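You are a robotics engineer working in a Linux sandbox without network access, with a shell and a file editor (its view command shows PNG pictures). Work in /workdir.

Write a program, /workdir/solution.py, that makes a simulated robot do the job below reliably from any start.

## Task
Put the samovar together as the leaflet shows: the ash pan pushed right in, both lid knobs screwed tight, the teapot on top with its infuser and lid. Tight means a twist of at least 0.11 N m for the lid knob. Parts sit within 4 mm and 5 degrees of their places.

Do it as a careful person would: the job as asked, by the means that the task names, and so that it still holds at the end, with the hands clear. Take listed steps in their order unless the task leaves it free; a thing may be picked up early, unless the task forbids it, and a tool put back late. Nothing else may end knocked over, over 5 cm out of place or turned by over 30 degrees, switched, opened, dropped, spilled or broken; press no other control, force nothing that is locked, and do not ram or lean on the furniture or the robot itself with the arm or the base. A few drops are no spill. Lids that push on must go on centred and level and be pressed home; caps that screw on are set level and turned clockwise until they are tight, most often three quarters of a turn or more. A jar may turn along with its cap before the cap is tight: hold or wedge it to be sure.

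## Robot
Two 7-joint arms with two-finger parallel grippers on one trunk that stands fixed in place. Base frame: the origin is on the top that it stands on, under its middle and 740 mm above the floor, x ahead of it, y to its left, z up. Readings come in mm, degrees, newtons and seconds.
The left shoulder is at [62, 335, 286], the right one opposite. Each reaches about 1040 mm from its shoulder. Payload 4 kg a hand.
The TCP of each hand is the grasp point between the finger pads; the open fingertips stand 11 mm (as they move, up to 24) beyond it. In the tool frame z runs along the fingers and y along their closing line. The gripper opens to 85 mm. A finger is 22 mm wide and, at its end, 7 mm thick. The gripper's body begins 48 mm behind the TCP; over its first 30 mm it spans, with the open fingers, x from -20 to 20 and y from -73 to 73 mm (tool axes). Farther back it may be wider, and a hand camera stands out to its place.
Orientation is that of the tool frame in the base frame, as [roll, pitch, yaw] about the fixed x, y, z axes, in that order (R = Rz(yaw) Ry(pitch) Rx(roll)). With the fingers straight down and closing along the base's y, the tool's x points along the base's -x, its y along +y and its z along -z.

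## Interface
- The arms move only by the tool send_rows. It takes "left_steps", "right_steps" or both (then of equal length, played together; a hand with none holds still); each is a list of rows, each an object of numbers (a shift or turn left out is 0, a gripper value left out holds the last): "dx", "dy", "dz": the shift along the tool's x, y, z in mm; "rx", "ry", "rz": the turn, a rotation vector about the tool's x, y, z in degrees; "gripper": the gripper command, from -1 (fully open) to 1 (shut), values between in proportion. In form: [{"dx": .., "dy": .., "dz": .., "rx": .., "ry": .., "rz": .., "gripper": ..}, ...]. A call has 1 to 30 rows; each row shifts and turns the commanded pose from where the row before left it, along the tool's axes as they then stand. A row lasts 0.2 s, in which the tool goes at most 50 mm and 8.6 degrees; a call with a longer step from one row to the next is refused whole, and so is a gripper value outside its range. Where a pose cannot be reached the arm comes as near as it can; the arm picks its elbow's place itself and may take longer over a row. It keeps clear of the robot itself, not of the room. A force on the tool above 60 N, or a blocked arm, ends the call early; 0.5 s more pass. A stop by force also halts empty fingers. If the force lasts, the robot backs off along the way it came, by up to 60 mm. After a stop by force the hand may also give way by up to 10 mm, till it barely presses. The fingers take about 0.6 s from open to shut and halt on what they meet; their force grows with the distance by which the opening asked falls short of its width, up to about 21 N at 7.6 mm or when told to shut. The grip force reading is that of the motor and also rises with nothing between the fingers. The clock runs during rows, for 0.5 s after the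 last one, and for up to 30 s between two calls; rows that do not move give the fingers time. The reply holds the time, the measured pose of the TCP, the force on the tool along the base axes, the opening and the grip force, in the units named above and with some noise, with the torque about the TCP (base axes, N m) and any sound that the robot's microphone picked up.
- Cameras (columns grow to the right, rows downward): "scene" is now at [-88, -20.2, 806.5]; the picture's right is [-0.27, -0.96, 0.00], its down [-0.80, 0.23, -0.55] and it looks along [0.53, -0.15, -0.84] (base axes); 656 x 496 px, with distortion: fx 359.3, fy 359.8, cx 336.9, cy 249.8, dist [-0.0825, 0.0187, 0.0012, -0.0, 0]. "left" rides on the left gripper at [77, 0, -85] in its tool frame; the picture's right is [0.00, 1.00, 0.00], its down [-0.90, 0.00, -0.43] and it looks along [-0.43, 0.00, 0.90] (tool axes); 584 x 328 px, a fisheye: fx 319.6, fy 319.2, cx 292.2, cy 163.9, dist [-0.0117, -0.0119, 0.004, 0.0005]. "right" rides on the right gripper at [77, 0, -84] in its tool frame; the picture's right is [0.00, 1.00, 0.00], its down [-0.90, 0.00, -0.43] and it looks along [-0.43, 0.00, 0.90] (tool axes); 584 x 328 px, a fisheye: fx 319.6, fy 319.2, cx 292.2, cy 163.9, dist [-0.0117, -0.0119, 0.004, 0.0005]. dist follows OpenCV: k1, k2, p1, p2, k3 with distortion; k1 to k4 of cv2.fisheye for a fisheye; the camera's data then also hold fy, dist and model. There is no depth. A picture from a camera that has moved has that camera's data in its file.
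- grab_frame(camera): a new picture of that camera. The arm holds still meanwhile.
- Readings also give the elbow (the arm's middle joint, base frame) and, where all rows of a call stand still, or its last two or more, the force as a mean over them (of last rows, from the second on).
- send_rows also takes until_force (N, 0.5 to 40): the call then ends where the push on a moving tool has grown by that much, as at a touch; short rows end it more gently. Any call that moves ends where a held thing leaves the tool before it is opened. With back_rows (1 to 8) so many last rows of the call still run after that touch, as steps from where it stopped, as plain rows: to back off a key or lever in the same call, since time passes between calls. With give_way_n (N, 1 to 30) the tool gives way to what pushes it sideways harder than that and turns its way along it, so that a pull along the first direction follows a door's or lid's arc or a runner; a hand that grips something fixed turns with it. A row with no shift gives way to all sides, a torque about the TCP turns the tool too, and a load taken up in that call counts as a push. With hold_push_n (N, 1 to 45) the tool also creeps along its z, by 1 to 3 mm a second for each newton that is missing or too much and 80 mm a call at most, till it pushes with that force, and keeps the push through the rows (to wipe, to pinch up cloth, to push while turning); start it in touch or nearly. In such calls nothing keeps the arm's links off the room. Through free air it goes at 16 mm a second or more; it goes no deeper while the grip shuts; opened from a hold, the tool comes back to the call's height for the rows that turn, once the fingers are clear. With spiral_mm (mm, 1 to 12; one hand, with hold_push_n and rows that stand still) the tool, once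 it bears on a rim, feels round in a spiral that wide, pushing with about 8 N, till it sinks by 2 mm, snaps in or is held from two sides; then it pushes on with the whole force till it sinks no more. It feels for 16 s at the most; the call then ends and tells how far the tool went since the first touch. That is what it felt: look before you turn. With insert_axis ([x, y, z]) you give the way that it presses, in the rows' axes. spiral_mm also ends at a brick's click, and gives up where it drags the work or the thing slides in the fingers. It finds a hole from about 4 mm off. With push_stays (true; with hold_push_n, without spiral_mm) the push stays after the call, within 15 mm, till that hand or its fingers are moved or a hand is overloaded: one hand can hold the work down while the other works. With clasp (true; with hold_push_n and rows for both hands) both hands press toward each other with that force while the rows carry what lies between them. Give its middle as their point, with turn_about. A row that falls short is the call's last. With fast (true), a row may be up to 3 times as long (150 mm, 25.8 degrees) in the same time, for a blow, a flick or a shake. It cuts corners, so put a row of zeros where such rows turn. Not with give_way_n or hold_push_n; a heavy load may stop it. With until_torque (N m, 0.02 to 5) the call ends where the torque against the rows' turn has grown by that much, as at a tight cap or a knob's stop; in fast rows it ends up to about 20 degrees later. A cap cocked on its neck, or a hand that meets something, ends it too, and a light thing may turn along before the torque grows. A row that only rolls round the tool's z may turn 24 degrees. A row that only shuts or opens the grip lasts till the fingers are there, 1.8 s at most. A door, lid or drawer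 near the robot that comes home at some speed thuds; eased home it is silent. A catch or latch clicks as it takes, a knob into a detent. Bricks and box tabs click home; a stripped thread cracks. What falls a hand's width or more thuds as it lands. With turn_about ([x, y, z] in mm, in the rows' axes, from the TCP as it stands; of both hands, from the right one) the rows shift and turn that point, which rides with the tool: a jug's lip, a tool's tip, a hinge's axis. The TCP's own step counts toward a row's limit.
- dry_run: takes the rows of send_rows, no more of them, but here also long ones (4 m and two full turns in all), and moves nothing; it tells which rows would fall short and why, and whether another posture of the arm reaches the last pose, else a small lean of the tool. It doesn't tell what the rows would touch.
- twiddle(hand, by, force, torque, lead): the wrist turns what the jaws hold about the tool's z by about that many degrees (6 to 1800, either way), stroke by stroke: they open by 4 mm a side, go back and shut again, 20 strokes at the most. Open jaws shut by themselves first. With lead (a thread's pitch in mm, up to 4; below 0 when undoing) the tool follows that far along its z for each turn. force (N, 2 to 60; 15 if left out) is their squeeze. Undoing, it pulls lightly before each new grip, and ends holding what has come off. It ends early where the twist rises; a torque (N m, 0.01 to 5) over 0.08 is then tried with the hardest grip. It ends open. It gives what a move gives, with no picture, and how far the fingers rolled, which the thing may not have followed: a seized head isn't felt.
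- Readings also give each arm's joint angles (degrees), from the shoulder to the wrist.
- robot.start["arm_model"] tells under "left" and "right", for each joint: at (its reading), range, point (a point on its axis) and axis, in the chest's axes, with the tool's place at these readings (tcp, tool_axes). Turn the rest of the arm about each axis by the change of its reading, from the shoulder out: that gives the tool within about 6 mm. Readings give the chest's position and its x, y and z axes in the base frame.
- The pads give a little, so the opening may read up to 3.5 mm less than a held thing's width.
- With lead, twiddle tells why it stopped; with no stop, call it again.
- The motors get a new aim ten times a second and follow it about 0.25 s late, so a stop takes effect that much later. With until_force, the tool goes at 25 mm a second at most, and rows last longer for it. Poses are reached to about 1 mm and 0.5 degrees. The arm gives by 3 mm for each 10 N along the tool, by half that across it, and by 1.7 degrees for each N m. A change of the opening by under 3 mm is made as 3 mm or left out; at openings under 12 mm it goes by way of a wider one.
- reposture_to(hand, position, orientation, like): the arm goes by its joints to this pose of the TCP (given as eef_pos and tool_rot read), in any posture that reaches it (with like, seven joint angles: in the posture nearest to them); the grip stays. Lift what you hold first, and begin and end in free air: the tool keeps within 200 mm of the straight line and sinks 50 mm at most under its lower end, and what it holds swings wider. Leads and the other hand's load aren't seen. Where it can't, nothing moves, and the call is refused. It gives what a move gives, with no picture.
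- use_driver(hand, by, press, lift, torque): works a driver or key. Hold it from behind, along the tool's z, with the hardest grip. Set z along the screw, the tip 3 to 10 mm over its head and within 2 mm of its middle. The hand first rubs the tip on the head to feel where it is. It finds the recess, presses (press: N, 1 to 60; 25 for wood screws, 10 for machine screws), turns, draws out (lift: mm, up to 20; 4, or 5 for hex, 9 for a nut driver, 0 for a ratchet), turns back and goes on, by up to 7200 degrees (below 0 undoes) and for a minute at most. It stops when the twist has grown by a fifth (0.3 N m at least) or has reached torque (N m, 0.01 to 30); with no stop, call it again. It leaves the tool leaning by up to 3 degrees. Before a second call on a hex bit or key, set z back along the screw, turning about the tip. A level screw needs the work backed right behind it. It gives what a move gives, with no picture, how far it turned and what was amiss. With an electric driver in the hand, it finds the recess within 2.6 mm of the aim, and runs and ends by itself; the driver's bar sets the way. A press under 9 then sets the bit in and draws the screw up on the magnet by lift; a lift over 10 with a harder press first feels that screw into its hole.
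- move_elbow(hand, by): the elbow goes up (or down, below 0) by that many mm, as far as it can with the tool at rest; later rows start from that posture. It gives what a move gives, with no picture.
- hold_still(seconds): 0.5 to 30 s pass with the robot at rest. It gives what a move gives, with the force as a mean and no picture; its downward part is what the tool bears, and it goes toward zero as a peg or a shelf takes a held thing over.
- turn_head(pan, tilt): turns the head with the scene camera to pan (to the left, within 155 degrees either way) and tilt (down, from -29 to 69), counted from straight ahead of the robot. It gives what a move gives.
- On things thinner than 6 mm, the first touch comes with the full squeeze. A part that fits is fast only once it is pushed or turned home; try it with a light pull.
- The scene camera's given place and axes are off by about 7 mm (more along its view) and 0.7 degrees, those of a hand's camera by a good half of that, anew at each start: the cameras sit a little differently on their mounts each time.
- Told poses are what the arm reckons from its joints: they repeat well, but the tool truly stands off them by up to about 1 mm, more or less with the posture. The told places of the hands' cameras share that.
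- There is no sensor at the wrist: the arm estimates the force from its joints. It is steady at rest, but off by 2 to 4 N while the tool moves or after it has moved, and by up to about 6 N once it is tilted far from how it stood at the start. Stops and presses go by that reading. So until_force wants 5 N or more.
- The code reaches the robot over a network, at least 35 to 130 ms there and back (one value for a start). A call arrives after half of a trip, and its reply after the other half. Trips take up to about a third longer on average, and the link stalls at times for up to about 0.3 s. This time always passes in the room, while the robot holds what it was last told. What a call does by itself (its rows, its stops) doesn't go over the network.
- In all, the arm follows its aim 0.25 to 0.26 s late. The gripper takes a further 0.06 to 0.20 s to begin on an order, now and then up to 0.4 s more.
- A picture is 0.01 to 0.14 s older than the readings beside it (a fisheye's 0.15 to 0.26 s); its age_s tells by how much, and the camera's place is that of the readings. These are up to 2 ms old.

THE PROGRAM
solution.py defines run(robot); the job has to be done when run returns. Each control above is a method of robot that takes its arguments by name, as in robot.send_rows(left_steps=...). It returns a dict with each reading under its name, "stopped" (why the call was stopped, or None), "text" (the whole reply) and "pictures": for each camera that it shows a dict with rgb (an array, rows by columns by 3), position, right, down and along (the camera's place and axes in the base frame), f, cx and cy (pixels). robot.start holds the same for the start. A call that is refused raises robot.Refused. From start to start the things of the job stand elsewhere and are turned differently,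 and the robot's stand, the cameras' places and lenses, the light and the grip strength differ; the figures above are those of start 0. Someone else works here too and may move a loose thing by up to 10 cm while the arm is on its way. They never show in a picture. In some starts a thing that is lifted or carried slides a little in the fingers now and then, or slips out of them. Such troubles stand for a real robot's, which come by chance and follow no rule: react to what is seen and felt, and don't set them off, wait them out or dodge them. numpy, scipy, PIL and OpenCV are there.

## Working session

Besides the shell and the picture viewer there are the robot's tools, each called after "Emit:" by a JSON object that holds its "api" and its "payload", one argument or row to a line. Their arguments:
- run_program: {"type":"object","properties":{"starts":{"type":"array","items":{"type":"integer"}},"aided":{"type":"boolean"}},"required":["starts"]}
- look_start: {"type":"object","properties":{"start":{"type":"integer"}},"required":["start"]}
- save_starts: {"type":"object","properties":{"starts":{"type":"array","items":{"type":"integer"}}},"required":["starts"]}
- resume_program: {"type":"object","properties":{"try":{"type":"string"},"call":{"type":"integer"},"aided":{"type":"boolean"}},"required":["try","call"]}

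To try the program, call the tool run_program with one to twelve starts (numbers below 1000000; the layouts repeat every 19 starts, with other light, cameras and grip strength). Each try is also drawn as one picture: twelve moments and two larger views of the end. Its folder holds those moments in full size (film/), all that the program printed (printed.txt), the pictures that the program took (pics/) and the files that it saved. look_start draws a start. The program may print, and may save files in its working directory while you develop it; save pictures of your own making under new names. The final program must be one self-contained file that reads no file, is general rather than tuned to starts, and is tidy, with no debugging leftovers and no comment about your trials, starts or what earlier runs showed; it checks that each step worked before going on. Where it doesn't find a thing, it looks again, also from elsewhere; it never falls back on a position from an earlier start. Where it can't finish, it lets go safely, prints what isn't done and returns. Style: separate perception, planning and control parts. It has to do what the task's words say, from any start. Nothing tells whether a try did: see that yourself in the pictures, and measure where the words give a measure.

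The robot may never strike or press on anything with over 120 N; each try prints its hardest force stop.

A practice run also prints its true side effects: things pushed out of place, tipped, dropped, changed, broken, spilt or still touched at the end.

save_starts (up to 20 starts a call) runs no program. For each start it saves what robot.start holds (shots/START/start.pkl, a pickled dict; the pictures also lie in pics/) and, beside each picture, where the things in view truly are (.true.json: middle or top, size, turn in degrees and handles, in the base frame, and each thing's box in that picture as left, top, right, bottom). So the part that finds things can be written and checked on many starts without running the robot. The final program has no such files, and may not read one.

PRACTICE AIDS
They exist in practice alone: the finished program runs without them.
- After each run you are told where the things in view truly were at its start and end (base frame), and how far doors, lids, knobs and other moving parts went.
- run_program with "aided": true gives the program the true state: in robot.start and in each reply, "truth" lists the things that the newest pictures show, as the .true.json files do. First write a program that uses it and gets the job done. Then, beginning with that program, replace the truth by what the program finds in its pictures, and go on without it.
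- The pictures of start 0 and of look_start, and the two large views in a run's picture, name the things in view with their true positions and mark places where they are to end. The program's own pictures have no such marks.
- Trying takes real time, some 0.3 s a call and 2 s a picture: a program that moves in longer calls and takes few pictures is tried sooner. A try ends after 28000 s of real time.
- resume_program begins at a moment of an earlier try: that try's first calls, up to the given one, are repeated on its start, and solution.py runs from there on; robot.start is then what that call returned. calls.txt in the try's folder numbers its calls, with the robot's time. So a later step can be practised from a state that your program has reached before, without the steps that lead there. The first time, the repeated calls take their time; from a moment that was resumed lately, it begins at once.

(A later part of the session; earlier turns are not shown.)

View /tmp/m.png

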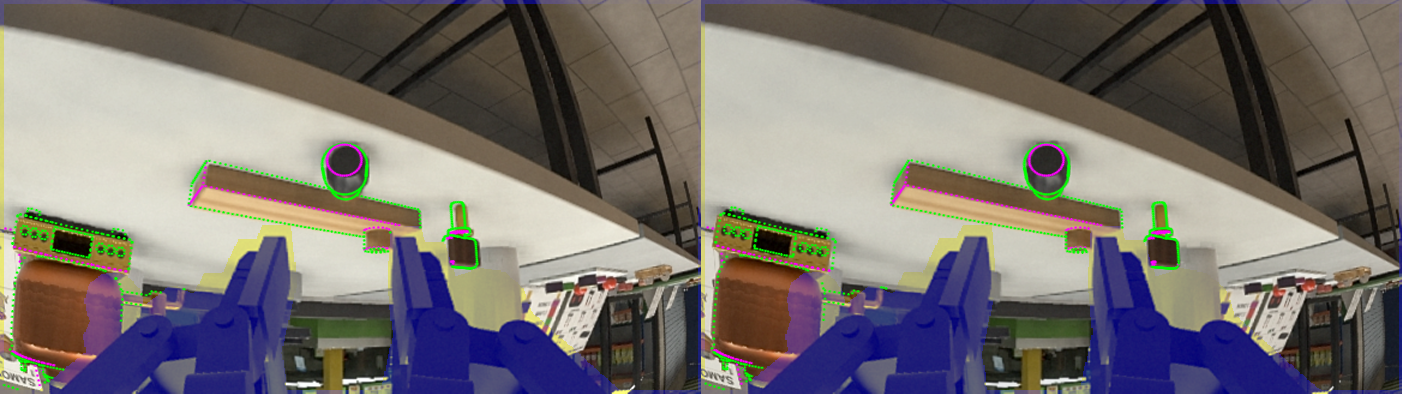

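```bash
cd /workdir && W=150 dev/l 030_start214 258 392 | grep -v "LOOK AT.* 12\]"; echo; W=150 dev/l 030_start214 420 632 | grep -v "LOOK AT.* 12\]"; echo; W=150 dev/l 030_start215 344 437 | grep -v "LOOK AT.* 12\]"
```

```text
[258] in fingers ring [0 -0.33 -0.34 0 0 0] 0.89/0.65/0.74 op 56.4 <ring [-0.4 0.7 -0.1] tilt 0.1/0>
[261] Trouble: FORCED ring 48
[269] review right changed ['ring 543'] missing []
[269] TAKE ring right seat lean -30 w 57.6 cost 72 [10 73 0 53 -93 27 110] [26 33 0 82 -24 84 -49]
[274] Trouble: the ring lies otherwise than planned
[274] LOOK AT [378.54 -28.24 170.63]
[281] inspect insert off [0.11 -0.47 0 0 0 -0] 0.80/0.88/0.78 0.82/0.87/0.76 <insert [0.4 -0.1 0.2] tilt 0.0/0>
[282] TAKE ring right table [578 -79] lean 150 w 57.6 cost 141 [10 74 0 51 -91 27 108] [-7 71 -21 55 -33 86 126]
[292] measure ring [960.4 16.8 28.9] 1.00/0.82/0.97 1.00/0.84/0.92 <ring [-0.6 0.8 -0.1] tilt 90.4/90>
[300] in fingers ring [1.48 0.06 -0.86 0 0 0] 0.91/0.79/0.91 op 58.0 <ring [-0.1 -0.2 -0.7] tilt 90.2/90>
[307] measure ring [572.3 -74.9 29.3] 1.00/0.84/0.90 1.00/0.83/0.96 <ring [-0.7 0.1 0.3] tilt 90.6/90>
[308] TAKE ring right seat lean 45 w 57.6 cost 45 [54 71 11 42 29 95 73] [6 44 -28 75 -18 89 125]
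[315] measure ring [572.6 -74.8 29.4] 1.00/0.84/0.98 1.00/0.81/0.97 <ring [-0.4 0.2 0.4] tilt 91.4/90>
[324] in fingers ring [0.02 -0.05 -0.02 0 0 -0] 0.81/0.64/0.80 op 57.2 <ring [0.2 0.2 0.5] tilt 0.1/1>
[326] in fingers ring [-0.5 -0.26 0.5 0 0 -0] 0.82/0.76/0.83 op 57.2 <ring [0.8 0.3 0.2] tilt 0.1/2>
[328] inserted ring short 1.1
[333] inspect ring off [-0.19 0.6 0 0 0 0] 0.98/0.70/0.84 0.97/0.78/0.78 <ring [0.2 -0.5 0] tilt 0.0/0>
[334] TAKE teapot right seat lean 30 w 51.6 cost 32 [12 50 0 67 -3 33 6] [64 12 0 99 32 66 -90]
[341] measure teapot [837.2 -144.4 35.7] 0.98/0.79/0.98 0.95/0.58/0.98 <teapot [0.2 0.6 -0.3] yaw 0.5 tilt 0.0/0>
[349] in fingers teapot [1.29 -0.4 -2.24 0.23 0 -0.39] 0.81/0.77/0.98 op 52.0 <teapot [0.1 0 -0.9] yaw -0.5 tilt 0.3/0>
[352] Trouble: FORCED teapot 55
[354] review scene changed ['teapot 198'] missing []
[354] TAKE teapot right seat lean 0 w 51.6 cost 9 [66 45 0 67 0 68 -1] [43 18 0 81 0 80 62]
[361] measure teapot [293.9 211.2 35.7] 1.00/0.80/0.96 1.00/0.77/0.95 <teapot [0.9 1.2 -0.3] yaw -0.2 tilt 0.0/0>
[369] in fingers teapot [0 -0.21 -0.32 0 0 -0.17] 0.94/0.61/0.90 op 52.0 <teapot [-0.2 1.3 -0.7] yaw -0.6 tilt 0.2/0>
[371] in fingers teapot [0 0 -0.21 0 0 -0.16] 0.94/0.61/0.91 op 52.0 <teapot [-0.5 1.3 -0.3] yaw -0.6 tilt 0.3/0>
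[373] inserted teapot short -0.1
[378] inspect teapot off [-0.34 1.05 0 0 0 -0.28] 1.00/0.59/0.93 1.00/0.78/0.96 <teapot [-0.1 0.6 -0.1] yaw -0.3 tilt 0.0/0>
[378] LOOK AT [379.69 -25.57 194.09]
[378] LOOK AT [379.69 -25.57 194.09]
[378] LOOK AT [379.69 -25.57 194.09]
[378] Trouble: no camera gets close enough
[378] LOOK AT [379.69 -25.57 194.09]
[378] LOOK AT [379.69 -25.57 194.09]
[378] LOOK AT [379.69 -25.57 194.09]
[378] Trouble: no camera gets close enough
[378] LOOK AT [379.69 -25.57 194.09]
[378] LOOK AT [379.69 -25.57 194.09]
[378] LOOK AT [379.69 -25.57 194.09]
[378] Trouble: no camera gets close enough
[378] LOOK AT [379.69 -25.57 194.09]
[378] LOOK AT [379.69 -25.57 194.09]
[378] LOOK AT [379.69 -25.57 194.09]
[378] Trouble: no camera gets close enough
[379] TAKE infuser right seat lean 0 w 51.6 cost 18 [20 62 0 35 0 83 70] [43 18 0 74 0 89 64]
[385] measure infuser [699.6 -93.8 25.3] 1.00/0.73/0.98 1.00/0.70/0.96 <infuser [0.6 -0.8 -0.7] tilt 0.0/0>

[422] Trouble: FORCED potlid 40
[467] LOOK AT [379.79 -25.51 293.4]
[473] LOOK AT [395.01 -45.27 176.8]
[480] review right changed ['potlid 271'] missing []
[480] Trouble: there is no way to bring the potlid to its seat
[480] LOOK AT [379.18 -21.08 272.9]
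[485] inspect infuser off [-0.51 -0.64 0 0 0 -0] 0.87/0.71/0.93 0.93/0.69/0.93 <infuser [0 0.1 0.1] tilt 0.0/0>
[486] LOOK AT [456.97 163.81 15.92]
[492] Trouble: there is no way to bring the potlid to its seat
[527] LOOK AT [381.47 -26.38 293.4]
[531] Trouble: the potlid is nowhere on the table
[531] LOOK AT [380.03 -21.77 292.53]
[535] Trouble: the potlid is not at its seat
[538] review right changed ['potlid 348'] missing []
[538] LOOK AT [442.5 172.39 23.62]
[543] Trouble: there is no way to bring the potlid to its seat
[554] review right changed ['potlid 19'] missing []
[554] TAKE potlid right seat lean 0 w 14.8 cost 9 [25 50 -13 77 -26 51 -90] [43 18 0 76 0 87 -87]
[560] measure potlid [456.5 168.4 21] 0.95/0.72/0.90 0.94/0.59/0.88 <potlid [1.5 -3.6 5] tilt 24.2/0>
[568] in fingers potlid [0 -0.56 -0.03 0 0 0] 0.59/0.49/0.84 op 14.8 <potlid [0.7 -1.9 6.4] tilt 0.1/24>
[570] in fingers potlid [0 -0.17 0.17 0 0 0] 0.58/0.50/0.84 op 14.8 <potlid [2.1 -2.5 7.1] tilt 0.1/15>
[574] in fingers potlid [0 0.77 -0.56 0 0 -0] 0.59/0.44/0.88 op 14.8 <potlid [3.7 -3.3 7.1] tilt 0.2/1>
[579] in fingers potlid [0.05 -0.55 10.29 0 0 -0] 0.71/0.61/0.80 op 14.8 <potlid [3.7 -3.3 6.9] tilt 0.2/1>
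[580] Trouble: the potlid does not find its seat
[584] sight samovar scene True 0.67/0.81/0.89 <boiler [0.5 0 0] yaw -0.5 tilt 0.0/0>
[584] LOOK AT [381.5 -25.33 293.4]
[586] sight samovar left True 0.51/0.73/0.89 <boiler [0.1 1.4 0] yaw -0.4 tilt 0.0/0>
[590] in fingers potlid [-1.41 0 2.42 0 -8.11 -0] 0.55/0.71/0.88 op 14.8 <potlid [5 -0.7 6.9] tilt 0.0/1>
[598] measure potlid [196.8 125.4 15.2] 0.95/0.79/0.96 1.00/0.84/0.96 <potlid [-0.2 0.4 -0.8] tilt 0.0/0>
[598] LOOK AT [379.49 -19.54 272.9]
[604] inspect infuser off [-1.58 0.2 0 0 0 0] 0.96/0.69/0.94 0.96/0.80/0.96 <infuser [0.2 0.1 0.1] tilt 0.0/0>
[605] TAKE potlid right seat lean 0 w 14.8 cost 19 [73 35 0 97 0 49 -88] [44 18 0 76 0 87 -87]
[614] measure potlid [196.3 126.2 15.2] 1.00/0.86/0.95 0.96/0.82/0.95 <potlid [-0.7 1.2 -0.8] tilt 0.0/0>
[622] in fingers potlid [0 -0.03 -0.82 0 0 0] 0.60/0.73/0.89 op 14.8 <potlid [-0.7 0.4 -0.5] tilt 0.4/0>
[624] in fingers potlid [0 -0.36 -0.55 0 0 0] 0.59/0.68/0.90 op 14.8 <potlid [-0.9 0.9 -0.8] tilt 0.4/0>
[626] inserted potlid short -0.9
[631] inspect potlid off [0.7 -0.11 0 0 0 0] 0.97/0.73/0.94 1.00/0.69/0.95 <potlid [-0.3 0.9 0] tilt 0.0/0>
[632] Not done: ring
[632] END real 3337 s

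[345] Trouble: FORCED potlid 43
[347] review scene changed ['potlid 179'] missing []
[347] LOOK AT [371.34 -14.11 13.87]
[352] Trouble: there is no way to bring the potlid to its seat
[352] LOOK AT [200.02 120.5 272.9]
[357] inspect infuser off [-0.83 0.37 0 0 0 -0] 0.94/0.74/0.98 0.87/0.65/0.93 <infuser [-0.2 0.2 0.1] tilt 0.0/0>
[358] TAKE potlid left table [347 45] lean 0 w 38.68050513038416 cost 31 [48 34 0 100 0 46 12] [47 35 0 101 4 55 13]
[365] measure potlid [371.3 -12.7 15] 1.00/0.82/0.90 1.00/0.70/0.76 <potlid [0.3 0.3 1] tilt 133.3/133>
[379] Trouble: the potlid is not where it was
[380] review scene changed ['potlid 9'] missing []
[380] LOOK AT [354.96 42.04 13.87]
[384] Trouble: there is no way to bring the potlid to its seat
[385] TAKE potlid left table [422 -29] lean 0 w 38.86313364991554 cost 29 [45 30 0 109 0 41 -25] [46 36 0 99 5 38 -36]
[392] measure potlid [356.8 42.2 14.4] 1.00/0.79/0.92 1.00/0.69/0.86 <potlid [-0.2 1.2 0.4] tilt 132.6/132>
[406] Trouble: the potlid is not where it was
[407] LOOK AT [420.31 -25.09 13.87]
[411] Trouble: there is no way to bring the potlid to its seat
[412] TAKE potlid left table [349 20] lean 0 w 38.85326065629411 cost 27 [45 38 0 91 0 50 15] [45 37 0 96 -2 57 5]
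[418] measure potlid [419.8 -22.1 14.1] 1.00/0.81/0.95 1.00/0.72/0.82 <potlid [-0.2 0.9 0.1] tilt 133.2/132>
[426] Trouble: stopped in row 3 (left hand): the held thing left the tool; the commanded pose is now the measured one
[430] review left changed ['potlid 78'] missing []
[430] LOOK AT [415.73 46.83 13.87]
[434] Trouble: there is no way to bring the potlid to its seat
[437] Not done: potlid
[437] END real 2087 s
```

```bash
cd /workdir; wc -l src/*; cat src/i_job.py
```

```text
      0 src/__pycache__
    109 src/a_base.py
    170 src/b_shape.py
    269 src/c_parts.py
    212 src/d_body.py
    219 src/e_camera.py
    427 src/f_vision.py
    266 src/f_watch.py
    407 src/g_plan.py
     94 src/h_control.py
    631 src/i_job.py
   2804 total
from h_control import *  # DEV

# ======================================================================================
# The job
# ======================================================================================

TIGHT = 0.19  # N m
TOLERANCE = 3.2, 3.7  # how far a part may seem to sit from its place, in mm and degrees
RATTLE = 1.0  # by how much the loose tap handle may turn while the other parts go on
LID_PLAY = 2.4  # how far the lid slides along with a knob before it turns
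SLACK = 2.5  # how much sooner or later than expected a part may bear on its seat
PATIENCE = 16  # steps that are spent on one part at most
ABOVE_ALL = 360.0  # a height at which the tool clears everything on the table
POKES = [(0.0, 0.0)] + [(r * np.cos(a), r * np.sin(a)) for r in (1.3, 2.6) for a in np.radians([0, 180, 60, 240, 120, 300])]
SLOT_TRIES = [(0, 0.5), (0, 4), (3, 2), (-3, 2), (0, 8), (0, -3), (3, 7), (-3, 7), (0, 12), (6, 2), (-6, 2)]  # aside and up


@dataclass
class Load:
    """A part in the fingers. Its poses are in the tool's frame."""
    name: str
    grip: Grip
    taken: np.ndarray  # as it lay when the fingers shut
    held: np.ndarray  # as it lies now


def require(stopped):
    if stopped:
        raise Trouble(stopped)


def succeeds(step, *arguments):
    """Runs a step and tells whether it went through. The arithmetic can fail on a picture that shows too little."""
    try:
        step(*arguments)
    except (Trouble, ArithmeticError, LookupError, ValueError) as trouble:
        if not isinstance(trouble, Trouble): import traceback, sys; traceback.print_exc(file=sys.stdout)  # DEV
        print(f"Trouble: {trouble}")
        return False
    return True


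class Job:
    def __init__(self, robot):
        self.rig, self.watcher = Rig(robot), Watcher()
        self.planner = Planner(self.rig.arms)
        self.hand, self.load = "left", None  # the working hand and what it holds
        self.at_rim = None  # the hand whose fingers are at the boiler's rim
        self.way_out = []  # tool poses through which the working hand gets back to free air
        self.done = set()  # the parts that were found to sit as they should

    @property
    def world(self):
        return self.watcher.world

    @property
    def undone(self):
        return [seat.name for seat in SEATS if seat.name not in self.done]

    def is_laden(self, hand):
        return self.load is not None and hand == self.hand

    # Getting about

    def park(self, hand):
        rig, q = self.rig, self.planner.parks[hand]
        if gap(rig.tool(hand), rig.arms[hand].tool_pose(q))[0] > 30:
            if "boiler" in self.watcher.lost and rig.tool(hand)[2, 3] < ABOVE_ALL:
                rig.feel(hand, moved(rig.aims[hand], (ABOVE_ALL - rig.tool(hand)[2, 3]) * Z), force=12)
            self.travel(q, hand)

    def make_room_for(self, hand):
        """Parks the other arm; this one too if it is in the way."""
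        if not succeeds(self.park, other(hand)):
            self.park(hand)
            self.park(other(hand))

    def park_both(self):
        self.make_room_for(self.hand)
        self.park(self.hand)

    def use(self, hand):
        self.make_room_for(hand)
        self.hand = hand

    def surroundings(self, hand):
        """The world without the part in the hand, and the balls of the hand with that part."""
        balls = hand_balls(self.rig.opening(hand))
        if not self.is_laden(hand):
            return self.world, balls
        return self.world.changed(**{self.load.name: None}), np.vstack([balls, load_balls(kind_of(self.load.name), self.load.held)])

    def travel(self, q, hand=None):
        rig, hand = self.rig, hand or self.hand
        world, balls = self.surroundings(hand)
        path = self.planner.route(world, hand, rig.posture(hand), q, balls, rig.posture(other(hand)), self.is_laden(hand))
        try:
            if path is None:
                raise Trouble(f"the {hand} arm finds no free way")
            for end in path:
                start = rig.posture(hand)
                for waypoint in np.linspace(start, end, int(np.abs(end - start).max() / 70) + 2)[1:]:
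                    require(rig.swing_to(hand, waypoint))
        except Trouble:
            rig.arms[hand].shun(q)
            raise

    def roll_to(self, angle):
        """Turns the last joint to that angle, or as far towards it as there is room."""
        rig, hand = self.rig, self.hand
        world, balls = self.surroundings(hand)
        q = np.linspace(rig.posture(hand), np.append(rig.posture(hand)[:6], angle), 40)
        room = self.planner.room(world, hand, q, balls, rig.posture(other(hand)))
        free = q[np.minimum.accumulate(room) > min(room[0] - 2, 8)]
        if abs(free[-1, 6] - q[0, 6]) > 5:
            require(rig.roll_to(hand, free[-1, 6]))

    def back_out(self):
        while self.way_out:
            self.rig.line(self.hand, self.way_out.pop())

    # Looking

    def look(self, camera=None):
        if self.load:
            self.world.things[self.load.name] = self.rig.tool(self.hand) @ self.load.held
        camera = camera or self.hand
        return self.watcher.picture(camera, self.rig.frame(camera), self.rig.bodies())

    def look_at(self, point, distance=300.0):
        """Takes a picture of a point with the empty hand that gets there best; None if there is no such hand."""
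        views = {hand: not self.is_laden(hand) and self.planner.view(self.world, hand, point, distance, q)
                 for hand, q in self.rig.postures().items()}
        if not any(views.values()):
            return None
        hand = cheapest(views)
        self.make_room_for(hand)
        self.travel(views[hand].q, hand)
        return self.look(hand)

    def watch_samovar(self, hand, focus):
        """Measures the samovar with a hand's camera, again if it seems to be on the move."""
        for _ in range(3):
            before, picture = self.world.things["boiler"], self.look(hand)
            if self.is_laden(hand):
                self.check_load(picture)
            self.watcher.follow_samovar(picture, focus)
            if gap(before, self.world.things["boiler"])[0] < 4:
                break
            self.rig.call("hold_still", seconds=1.0)

    def find_samovar(self):
        """Finds the samovar after it has moved, first from afar and then from above."""
        self.park_both()
        from_afar = self.watcher.sight_samovar(self.look("scene"))
        picture = self.look_at(self.world.top(), 200.0)
        if not (self.watcher.sight_samovar(picture) if picture else from_afar):
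            raise Trouble("the samovar is nowhere to be seen")
        self.watcher.lost.discard("boiler")

    def get_bearings(self):
        """Finds the table, the wall and the boiler before the arms go anywhere."""
        rig, watcher = self.rig, self.watcher
        pictures = [self.look(camera) for camera in ("scene", *HANDS)]
        watcher.read_room(pictures)
        for angle in (70, -70, 0):
            if "boiler" in self.world.things and watcher.drawings > 4.5:
                break
            for hand in HANDS:
                rig.line(hand, moved(rig.aims[hand], 45 * Z))
                rig.roll_to(hand, angle)
            pictures += [self.look(camera) for camera in (*HANDS, "scene")]
            watcher.read_room(pictures)
        if "boiler" not in self.world.things:
            raise Trouble("the boiler is nowhere to be seen")
        return pictures

    def calibrate(self, hand):
        """Views the boiler from two heights and two sides, and returns the pictures."""
        rig, point = self.rig, apply(self.world.things["boiler"], (0, 0, 180))
        view = self.planner.view(self.world, hand, point, 170.0, rig.posture(hand), 100.0)
        if not view:
            return []
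        self.use(hand)
        self.travel(view.q)
        side = 1 if view.q[6] > 0 else -1
        self.roll_to(side * max(70, abs(view.q[6])))
        pictures = [self.look()]
        self.watcher.sight_boiler(pictures[0])
        self.roll_to(rig.posture(hand)[6] - 170 * side)
        pictures.append(self.look())
        self.watcher.sight_boiler(pictures[1])
        self.way_out = [rig.aims[hand]]
        require(rig.line(hand, rig.aims[hand] @ shift(z=100)))
        pictures.append(self.look())
        self.roll_to(rig.posture(hand)[6] + 170 * side)
        pictures.append(self.look())
        self.way_out = [rig.aims[hand] @ shift(z=-60)]
        self.back_out()
        self.watcher.calibrate_hand(pictures)
        return pictures

    def survey(self):
        self.watcher = watcher = Watcher()
        pictures = self.get_bearings()
        self.planner.choose_parks(self.world, self.rig.postures())
        close = []
        for hand in HANDS:
            close += self.calibrate(hand)
        self.use(other(self.hand))
        pictures.append(self.look("scene"))
        watcher.world = self.world.changed(lid=None)
        heads = [picture for picture in pictures if picture.camera == "scene"]
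        watcher.calibrate_head(heads)
        watcher.read_room(heads + close)
        watcher.review(heads[-1])
        for picture in close[0::4] + close[1::4]:
            watcher.review(picture)
        watcher.calibrate_head(heads)
        watcher.review(heads[-1])
        if watcher.drawings < 8:
            picture = self.look_at(self.world.middle("leaflet"), 330.0)
            watcher.read_room(heads + close + [picture] * bool(picture))
        self.planner.choose_parks(self.world, self.rig.postures())

    def search(self, name, looks):
        """Looks at the likeliest places that have not been searched, till the thing is found."""
        for _ in range(looks):
            spot = self.watcher.spot_to_search(name) if name in self.watcher.missing() else None
            if spot is None:
                break
            picture = self.look_at(spot)
            if picture:
                self.watcher.review(picture)
            self.watcher.give_up_on(spot)

    # Handling

    def grip_pose(self, plan):
        """The tool's pose for the planned grip on the part as it now lies."""
        name, grip = plan.name, plan.grip
        if name in self.watcher.lost:
            raise Trouble(f"the {name} has gone")
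        T = nearest_alike(kind_of(name), self.world.things[name], plan.pick.T @ inverse(grip.T)) @ grip.T
        distance, angle = gap(T, plan.pick.T)
        if distance > 20 or angle > 15 or swept_room(self.world, T[None], hand_balls(grip.spread))[0] < 0:
            raise Trouble(f"the {name} lies otherwise than planned")
        return T

    def grasp(self, plan):
        rig, watcher, hand, name, grip = self.rig, self.watcher, plan.hand, plan.name, plan.grip
        self.use(hand)
        rig.open_to(hand, grip.spread)
        self.travel(plan.pick.q)
        pictures = [self.look()]
        watcher.review(pictures[0])
        T = self.grip_pose(plan)
        self.way_out = [T @ shift(z=-HOVER)]
        require(rig.line(hand, T @ shift(z=-50)) or rig.feel(hand, T @ shift(z=-28)))
        pictures.append(self.look())
        watcher.measure(pictures, name)
        T = self.grip_pose(plan)
        require(rig.line(hand, T @ shift(z=-20)))
        if rig.feel(hand, T, near=SLACK) and gap(rig.tool(hand), T)[0] > SLACK:
            raise Trouble(f"the fingers bear on something on their way to the {name}")
        rig.open_to(hand, 0)
        if abs(rig.opening(hand) - grip.width) > grip.give:
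            rig.open_to(hand, grip.spread)
            watcher.lose(name)
            raise Trouble(f"the fingers missed the {name}")
        off = inverse(rig.tool(hand)) @ T
        held = shift(off[0, 3], 0, off[2, 3]) @ turn(Y, rotvec(off[:3, :3])[1]) @ inverse(grip.T)
        self.load, self.way_out = Load(name, grip, held, held), []
        self.world.fitted.discard(name)

    def take(self, plan):
        rig, hand = self.rig, plan.hand
        height = clearing_height(self.world, plan.name)
        self.grasp(plan)
        self.way_out = [moved(rig.aims[hand], height * Z)]
        require(rig.line(hand, moved(rig.aims[hand], 15 * Z), 5) or rig.line(hand, self.way_out[0]))
        self.way_out = []

    def check_load(self, picture):
        """Finds out whether the part is still in the fingers, and how it lies there."""
        load, tool = self.load, self.rig.tool(self.hand)
        if self.rig.opening(self.hand) < 5:
            raise Trouble(f"the {load.name} slipped out")
        if not load.grip.blind:
            held = self.watcher.in_fingers(picture, load.name, tool, load.held)
            load.held = held if max(gap(held, load.taken)) > 2 else load.taken
            self.world.things[load.name] = tool @ load.held

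    def tool_for(self, goal):
        """The tool's pose, near its present one, that brings the part in the fingers to a goal."""
        load = self.load
        return nearest_alike(kind_of(load.name), goal, self.rig.tool(self.hand) @ load.held) @ inverse(load.held)

    def let_go(self):
        """Opens the fingers and backs off; returns two pictures of the part."""
        rig, hand, load = self.rig, self.hand, self.load
        self.world.things[load.name] = rig.tool(hand) @ load.held
        self.load, self.way_out = None, [rig.tool(hand) @ shift(z=-HOVER)]
        rig.open_to(hand, load.grip.spread)
        require(rig.line(hand, rig.aims[hand] @ shift(z=-28), 10))
        pictures = [self.look()]
        self.back_out()
        return pictures + [self.look()]

    def put_down(self, stance):
        """Sets the part in the fingers down on the table."""
        rig, hand, load = self.rig, self.hand, self.load
        goal = stance.T @ inverse(load.grip.T)
        self.travel(stance.q)
        self.check_load(self.look())
        T = self.tool_for(goal)
        self.way_out = [moved(T, LIFT * Z)]
        require(rig.line(hand, moved(T, 10 * Z)))
        rig.feel(hand, moved(T, -6 * Z), 1.5, 6, 10)
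        pictures = self.let_go()
        self.world.things[load.name] = pose([*self.world.things[load.name][:2, 3], goal[2, 3]], goal[:3, :3])
        self.watcher.fallen.add(kind_of(load.name))
        self.watcher.measure(pictures, load.name)

    def aim_at(self, seat):
        """Looks at the part in the fingers and at its seat; returns the tool's pose that seats it."""
        mouth = seat.place - np.multiply(seat.way, seat.depth * (seat.way[2] < 0))
        self.watch_samovar(self.hand, apply(self.world.things["boiler"], mouth))
        return self.tool_for(self.world.goal(seat))

    def insert(self, seat, T):
        """Feels the part into its seat. Where it bears too soon, it has either slid in the fingers or met the seat's rim."""
        rig, hand = self.rig, self.hand
        stages = [(seat.depth + 3, 4)] + [(seat.depth - 6, 1.5), (4, 4.5)] * (seat.depth > 15) + [(seat.thread - 6, 1.5)]
        guided = np.clip(seat.depth - seat.thread - 4, SLACK, 11)  # from this height on it can only sink into place
        for dx, dy in POKES:
            any(rig.feel(hand, moved(T, (dx, dy, height)), step, 6, seat.thread + SLACK - height) for height, step in stages)
            if abs(rig.tool(hand)[2, 3] - T[2, 3] - seat.thread) > SLACK:
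                self.check_load(self.look())
                T = self.tool_for(self.world.goal(seat))
            short = rig.tool(hand)[2, 3] - T[2, 3] - seat.thread
            if -SLACK < short < guided:
                return
            require(rig.line(hand, moved(rig.aims[hand], max(3, seat.depth + 3 - seat.thread - short) * Z), 10))
            if short < 0:
                break
        self.done.discard(seat.on)
        self.watcher.lose("boiler")
        raise Trouble(f"the {seat.name} does not find its seat")

    def screw_on(self, seat, least=0.0):
        """Screws the knob tight, which takes that many degrees at least."""
        rig, hand, rolled, stopped = self.rig, self.hand, 0.0, None
        while not stopped and rolled < 3000:
            stopped = rig.twiddle(hand, by=1200, torque=TIGHT, lead=1.0, force=20)
            rolled += max(rig.reading["fingers rolled"], 30)
        if "torque asked for" not in (stopped or ""):
            raise Trouble(f"the knob does not get tight: {stopped}")
        if rolled < least:
            rig.twiddle(hand, by=-rolled - 200, lead=-1.0, force=40)
            rig.open_to(hand, 0)
            self.back_out()
            raise Trouble("the knob binds")
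        self.straighten_lid(seat)

    def straighten_lid(self, seat):
        """Turns back the lid that has come along with a knob, by shutting the fingers where that knob belongs."""
        rig, hand, world = self.rig, self.hand, self.world
        boiler, tool = world.things["boiler"], rig.tool(hand)
        around = unit(np.cross(Z, boiler[:3, :3] @ seat.place))
        roll = (heading(tool[:3, 1]) - heading(around)) % 180 - 180 * (rig.posture(hand)[6] * rig.arms[hand].clockwise > 0)
        T = moved(tool @ turn(Z, roll), (apply(boiler, seat.place) - tool[:3, 3]) * (1, 1, 0))
        rig.open_to(hand, self.load.grip.spread)
        require(rig.line(hand, moved(T, LID_PLAY * around)))
        rig.open_to(hand, 0)
        rig.line(hand, T)
        world.things.update({name: boiler @ PLACES[name] for name in world.fitted if kind_of(name) in ("lid", "knob")})

    def reach_for_rim(self, hand, stance):
        for back in (45, 0):
            self.watch_samovar(hand, stance.T[:3, 3])
            T = self.world.things["boiler"] @ stance.on_boiler
            if gap(T, stance.T)[0] > 20:
                raise Trouble("the samovar stands elsewhere")
            self.at_rim = hand
            require(self.rig.feel(hand, T @ shift(z=-back)))

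    def hold_rim(self, hand, stance):
        rig = self.rig
        rig.open_to(hand, RIM[0].spread)
        self.travel(stance.q, hand)
        if succeeds(self.reach_for_rim, hand, stance):
            rig.open_to(hand, 0)
        if abs(rig.opening(hand) - RIM[0].width) > 4:
            self.watcher.lose("boiler")
            raise Trouble("the fingers did not get hold of the boiler's rim")
        self.watcher.follow_turn(self.look(hand), apply(rig.aims[hand], (0, 0, 15)))

    def release_rim(self):
        hand, self.at_rim = self.at_rim, None
        if hand:
            self.rig.open_to(hand, RIM[0].spread)
            self.rig.line(hand, self.rig.aims[hand] @ shift(z=-HOVER))

    def shunt(self, hand, stance, course):
        """Slides the boiler over the table by its rim."""
        self.use(hand)
        self.hold_rim(hand, stance)
        start = self.world.things["boiler"]
        any(self.rig.line(hand, start @ inverse(course[0]) @ T @ stance.on_boiler, 4, until_force=20) for T in course[1:])
        self.world.things["boiler"] = upright(self.rig.tool(hand) @ inverse(stance.on_boiler), 0.0)
        self.release_rim()
        self.watcher.lose("boiler")

    def enter_slot(self, seat, T):
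        """Feels the pan's nose into the slot, trying round about when it bears on the front; returns the aim that fitted."""
        rig, hand, (across, way) = self.rig, self.hand, self.world.goal(seat)[:3, :2].T
        for aside, lift in SLOT_TRIES:
            aim = moved(T, aside * across)
            require(rig.line(hand, moved(aim, lift * Z - (seat.depth + 4) * way), 5))
            rig.line(hand, moved(aim, lift * Z - (seat.depth - 9) * way), 1.5, until_force=5)
            if seat.depth - (aim - rig.tool(hand))[:3, 3] @ way > 3.2:
                return aim
            require(rig.line(hand, moved(rig.aims[hand], -6 * way), 5))
        self.watcher.lose("boiler")
        raise Trouble("the pan does not find its slot")

    def push_pan(self, seat, T):
        """Pushes the pan towards the tool pose T till it stops."""
        rig, hand, way = self.rig, self.hand, self.world.goal(seat)[:3, 1]
        rim = rig.tool(self.at_rim)
        stages = [(45, 2.5, 30), (25, 4, 15), (6, 4, 12), (-25, 1.5, 8)]
        stages = [stage for stage in stages if (T - rig.aims[hand])[:3, 3] @ way > stage[0] + 5]
        for i, (short, step, force) in enumerate(stages):
            home = moved(T, (rig.tool(self.at_rim) - rim)[:3, 3] @ way * way)
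            if rig.line(hand, moved(home, -short * way), step, until_force=force if i else 26):
                break
        self.world.things["boiler"] = moved(self.world.things["boiler"], (rig.tool(self.at_rim) - rim)[:3, 3] @ way * way)
        rig.line(hand, rig.tool(hand))
        if (self.tool_for(self.world.goal(seat)) - rig.tool(hand))[:3, 3] @ way > TOLERANCE[0]:
            raise Trouble("the pan sticks")

    def fit_pan(self, stance, seat):
        """Pushes the pan into its slot while the other hand holds the boiler."""
        rig, hand = self.rig, self.hand
        self.hold_rim(other(hand), stance.brace)
        self.way_out.append(moved(self.tool_for(self.world.goal(seat)), -(seat.depth + 10) * self.world.goal(seat)[:3, 1]))
        require(rig.line(hand, self.way_out[-1], 10))
        self.push_pan(seat, self.enter_slot(seat, self.aim_at(seat)))

    def lower_in(self, T, seat):
        """Lowers a part on to its seat; a knob is screwed tight there."""
        rig, hand = self.rig, self.hand
        if seat.thread:
            if angle_between(T[:3, 2], -Z) > 3:
                raise Trouble("the knob has tilted in the fingers")
            require(rig.line(hand, moved(T, (seat.depth + 15) * Z)))
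            self.roll_to(-150 * rig.arms[hand].clockwise)
            T = self.tool_for(self.world.goal(seat))
        require(rig.feel(hand, moved(T, (seat.depth + 6) * Z)))
        self.insert(seat, self.aim_at(seat))
        if seat.thread:
            self.screw_on(seat, 500)

    def fit_in(self, stance, seat):
        self.travel(stance.q)
        self.way_out = [self.rig.aims[self.hand]]
        T = self.aim_at(seat)
        if gap(T, stance.T)[0] > 40:
            raise Trouble("the samovar stands elsewhere")
        if seat.name == "pan":
            self.fit_pan(stance, seat)
        else:
            self.lower_in(T, seat)
        self.confirm(seat, self.let_go())

    def drive_home(self, seat):
        """Takes hold of the pan or a knob where it sits, and pushes or screws it on."""
        plan = self.planner.transfer(self.world, seat.name, self.world.goal(seat), seat, self.rig.postures(), {}, set())
        if not plan:
            raise Trouble(f"the {seat.name} is out of reach")
        self.grasp(plan)
        if seat.thread:
            self.screw_on(seat)
        else:
            self.hold_rim(other(plan.hand), plan.place.brace)
            self.push_pan(seat, moved(self.rig.aims[plan.hand], -self.world.offset(seat)[1, 3] * self.world.goal(seat)[:3, 1]))
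        self.confirm(seat, self.let_go())

    def sits_right(self, seat, pictures):
        """Measures a part at its seat, and tells whether it and the part that carries it are in their places."""
        self.world.fitted.discard(seat.name)
        try:
            self.watcher.follow_samovar(pictures[-1], self.world.goal(seat)[:3, 3])
        finally:
            self.world.fitted.add(seat.name)
        self.watcher.measure(pictures, seat.name)
        seats = [seat, SEAT_OF["lid"]] if seat.thread else [seat]
        limits = TOLERANCE[0], TOLERANCE[1] - RATTLE * (seat.name == "handle" and "insert" not in self.done)
        return all(np.less(gap(self.world.offset(each), np.eye(4)), limits).all() for each in seats)

    def confirm(self, seat, pictures):
        self.release_rim()
        if not self.sits_right(seat, pictures):
            raise Trouble(f"the {seat.name} does not sit right")
        self.done.add(seat.name)

    def note_drop(self):
        """Notes that the part has left the fingers: into its seat, or else to somewhere on the table."""
        name, world, self.load = self.load.name, self.world, None
        seat, place = SEAT_OF[name], world.things[name][:2, 3]
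        miss = np.linalg.norm(world.goal(seat)[:2, 3] - place) if seat.on in world.samovar() else np.inf
        if 15 <= miss < 130:
            self.done.discard(seat.on)
        if miss < 15:
            self.watcher.suppose_seated(name, upright(world.things[name], seat.place[2]))
        else:
            world.things[name] = resting(kind_of(name), (0, 0), *place)
            self.watcher.lose(name)

    def recover(self):
        """Gets the hands back to free air and empties them."""
        rig, hand, load = self.rig, self.hand, self.load
        if load:
            self.world.things[load.name] = rig.tool(hand) @ load.held
            if self.world.is_fast(SEAT_OF[load.name]):
                self.world.fitted.add(load.name)
                self.let_go()
            elif rig.opening(hand) < 5:
                self.note_drop()
        self.back_out()
        self.release_rim()
        if "boiler" in self.watcher.lost:
            self.find_samovar()
        if self.load:
            self.use(hand)
            load.grip = replace(load.grip, T=inverse(load.held))
            stance = self.planner.set_down(self.world, load.name, hand, load.grip, rig.posture(hand))
            if not stance:
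                raise Trouble(f"there is no place to put the {load.name} down")
            self.put_down(stance)
            self.watcher.doubt(load.name)

    def locate(self, name):
        """Makes sure that it is known where the things on the table lie, this part above all."""
        watcher = self.watcher
        watcher.review(self.look("scene"))
        for each in watcher.missing():
            self.search(each, 12 if each == name else 2)
        if name in watcher.missing():
            watcher.sight_on_samovar(self.look_twice_at(self.world.top(), (130.0, 180.0)), name)
        if name in watcher.missing():
            watcher.suppose_seated(name, self.world.goal(SEAT_OF[name]))
            raise Trouble(f"the {name} is nowhere on the table")

    def look_twice_at(self, point, distances=(100.0, 160.0, 220.0)):
        """Takes two close pictures of a point from different sides."""
        picture = next(filter(None, (self.look_at(point, distance) for distance in distances)), None)
        if not picture:
            raise Trouble("no camera gets close enough")
        self.hand = picture.camera
        angle = self.rig.posture(self.hand)[6]
        self.roll_to(angle - np.copysign(110, angle))
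        return [picture, self.look()]

    def bring(self, seat):
        """Brings a part to its seat, or makes that easier."""
        question, well_seen = (self.world, seat, self.rig.postures()), self.watcher.grain[seat.name] < 0.8
        if seat.name == "pan" and not self.planner.seat_is_free(self.world, seat, 88) and (shunt := self.planner.shunt(*question, 72)):
            self.shunt(*shunt)
        elif plan := self.planner.next_transfer(*question) or self.planner.make_way(*question) or (well_seen and self.planner.pluck(*question)):
            self.take(plan)
            if plan.seated:
                self.fit_in(plan.place, seat)
            else:
                self.put_down(plan.place)
        else:
            for picture in self.look_twice_at(self.world.middle(seat.name)):
                self.watcher.review(picture)
            raise Trouble(f"there is no way to bring the {seat.name} to its seat")

    def advance(self, seat):
        """Does one step towards getting a part on its seat."""
        name = seat.name
        if name in self.world.fitted:
            right = self.sits_right(seat, self.look_twice_at(apply(self.world.things[name], GRIPS[kind_of(name)][0].T[:3, 3])))
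            if self.world.is_fast(seat):
                self.drive_home(seat)
            elif right:
                self.done.add(name)
        if name not in self.done:
            self.locate(name)
            self.bring(seat)

    def work_on(self):
        """Works on the first part that isn't done. It passes over one that is at its seat and can't be bettered."""
        tries = Counter()
        while names := [name for name in self.undone if tries[name] < PATIENCE or name not in self.world.fitted - self.watcher.supposed]:
            if tries[names[0]] == PATIENCE:
                break
            tries[names[0]] += 1
            if succeeds(self.recover):
                succeeds(self.advance, SEAT_OF[names[0]])

    def assemble(self):
        """Fits the parts in the leaflet's order, and at last checks the loose tap handle once more."""
        if any(succeeds(self.survey) for _ in range(3)):
            self.work_on()
        if not self.undone:
            self.done.discard("handle")
            self.work_on()

    def lay_off(self):
        """Lowers the part in the fingers on to whatever is under it, and lets go."""
        rig, hand = self.rig, self.hand
        rig.feel(hand, moved(rig.aims[hand], -rig.tool(hand)[2, 3] * Z), force=6)
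        self.let_go()

    def retire(self):
        """Empties the hands and gets them clear."""
        if not succeeds(self.recover) and self.load:
            succeeds(self.lay_off)
        if self.planner.parks:
            succeeds(self.park_both)


def run(robot):
    job = Job(robot)
    job.assemble()
    job.retire()
    print("Not done: " + ", ".join(job.undone) if job.undone else "The samovar is assembled.")wc: src/__pycache__: Is a directory
```

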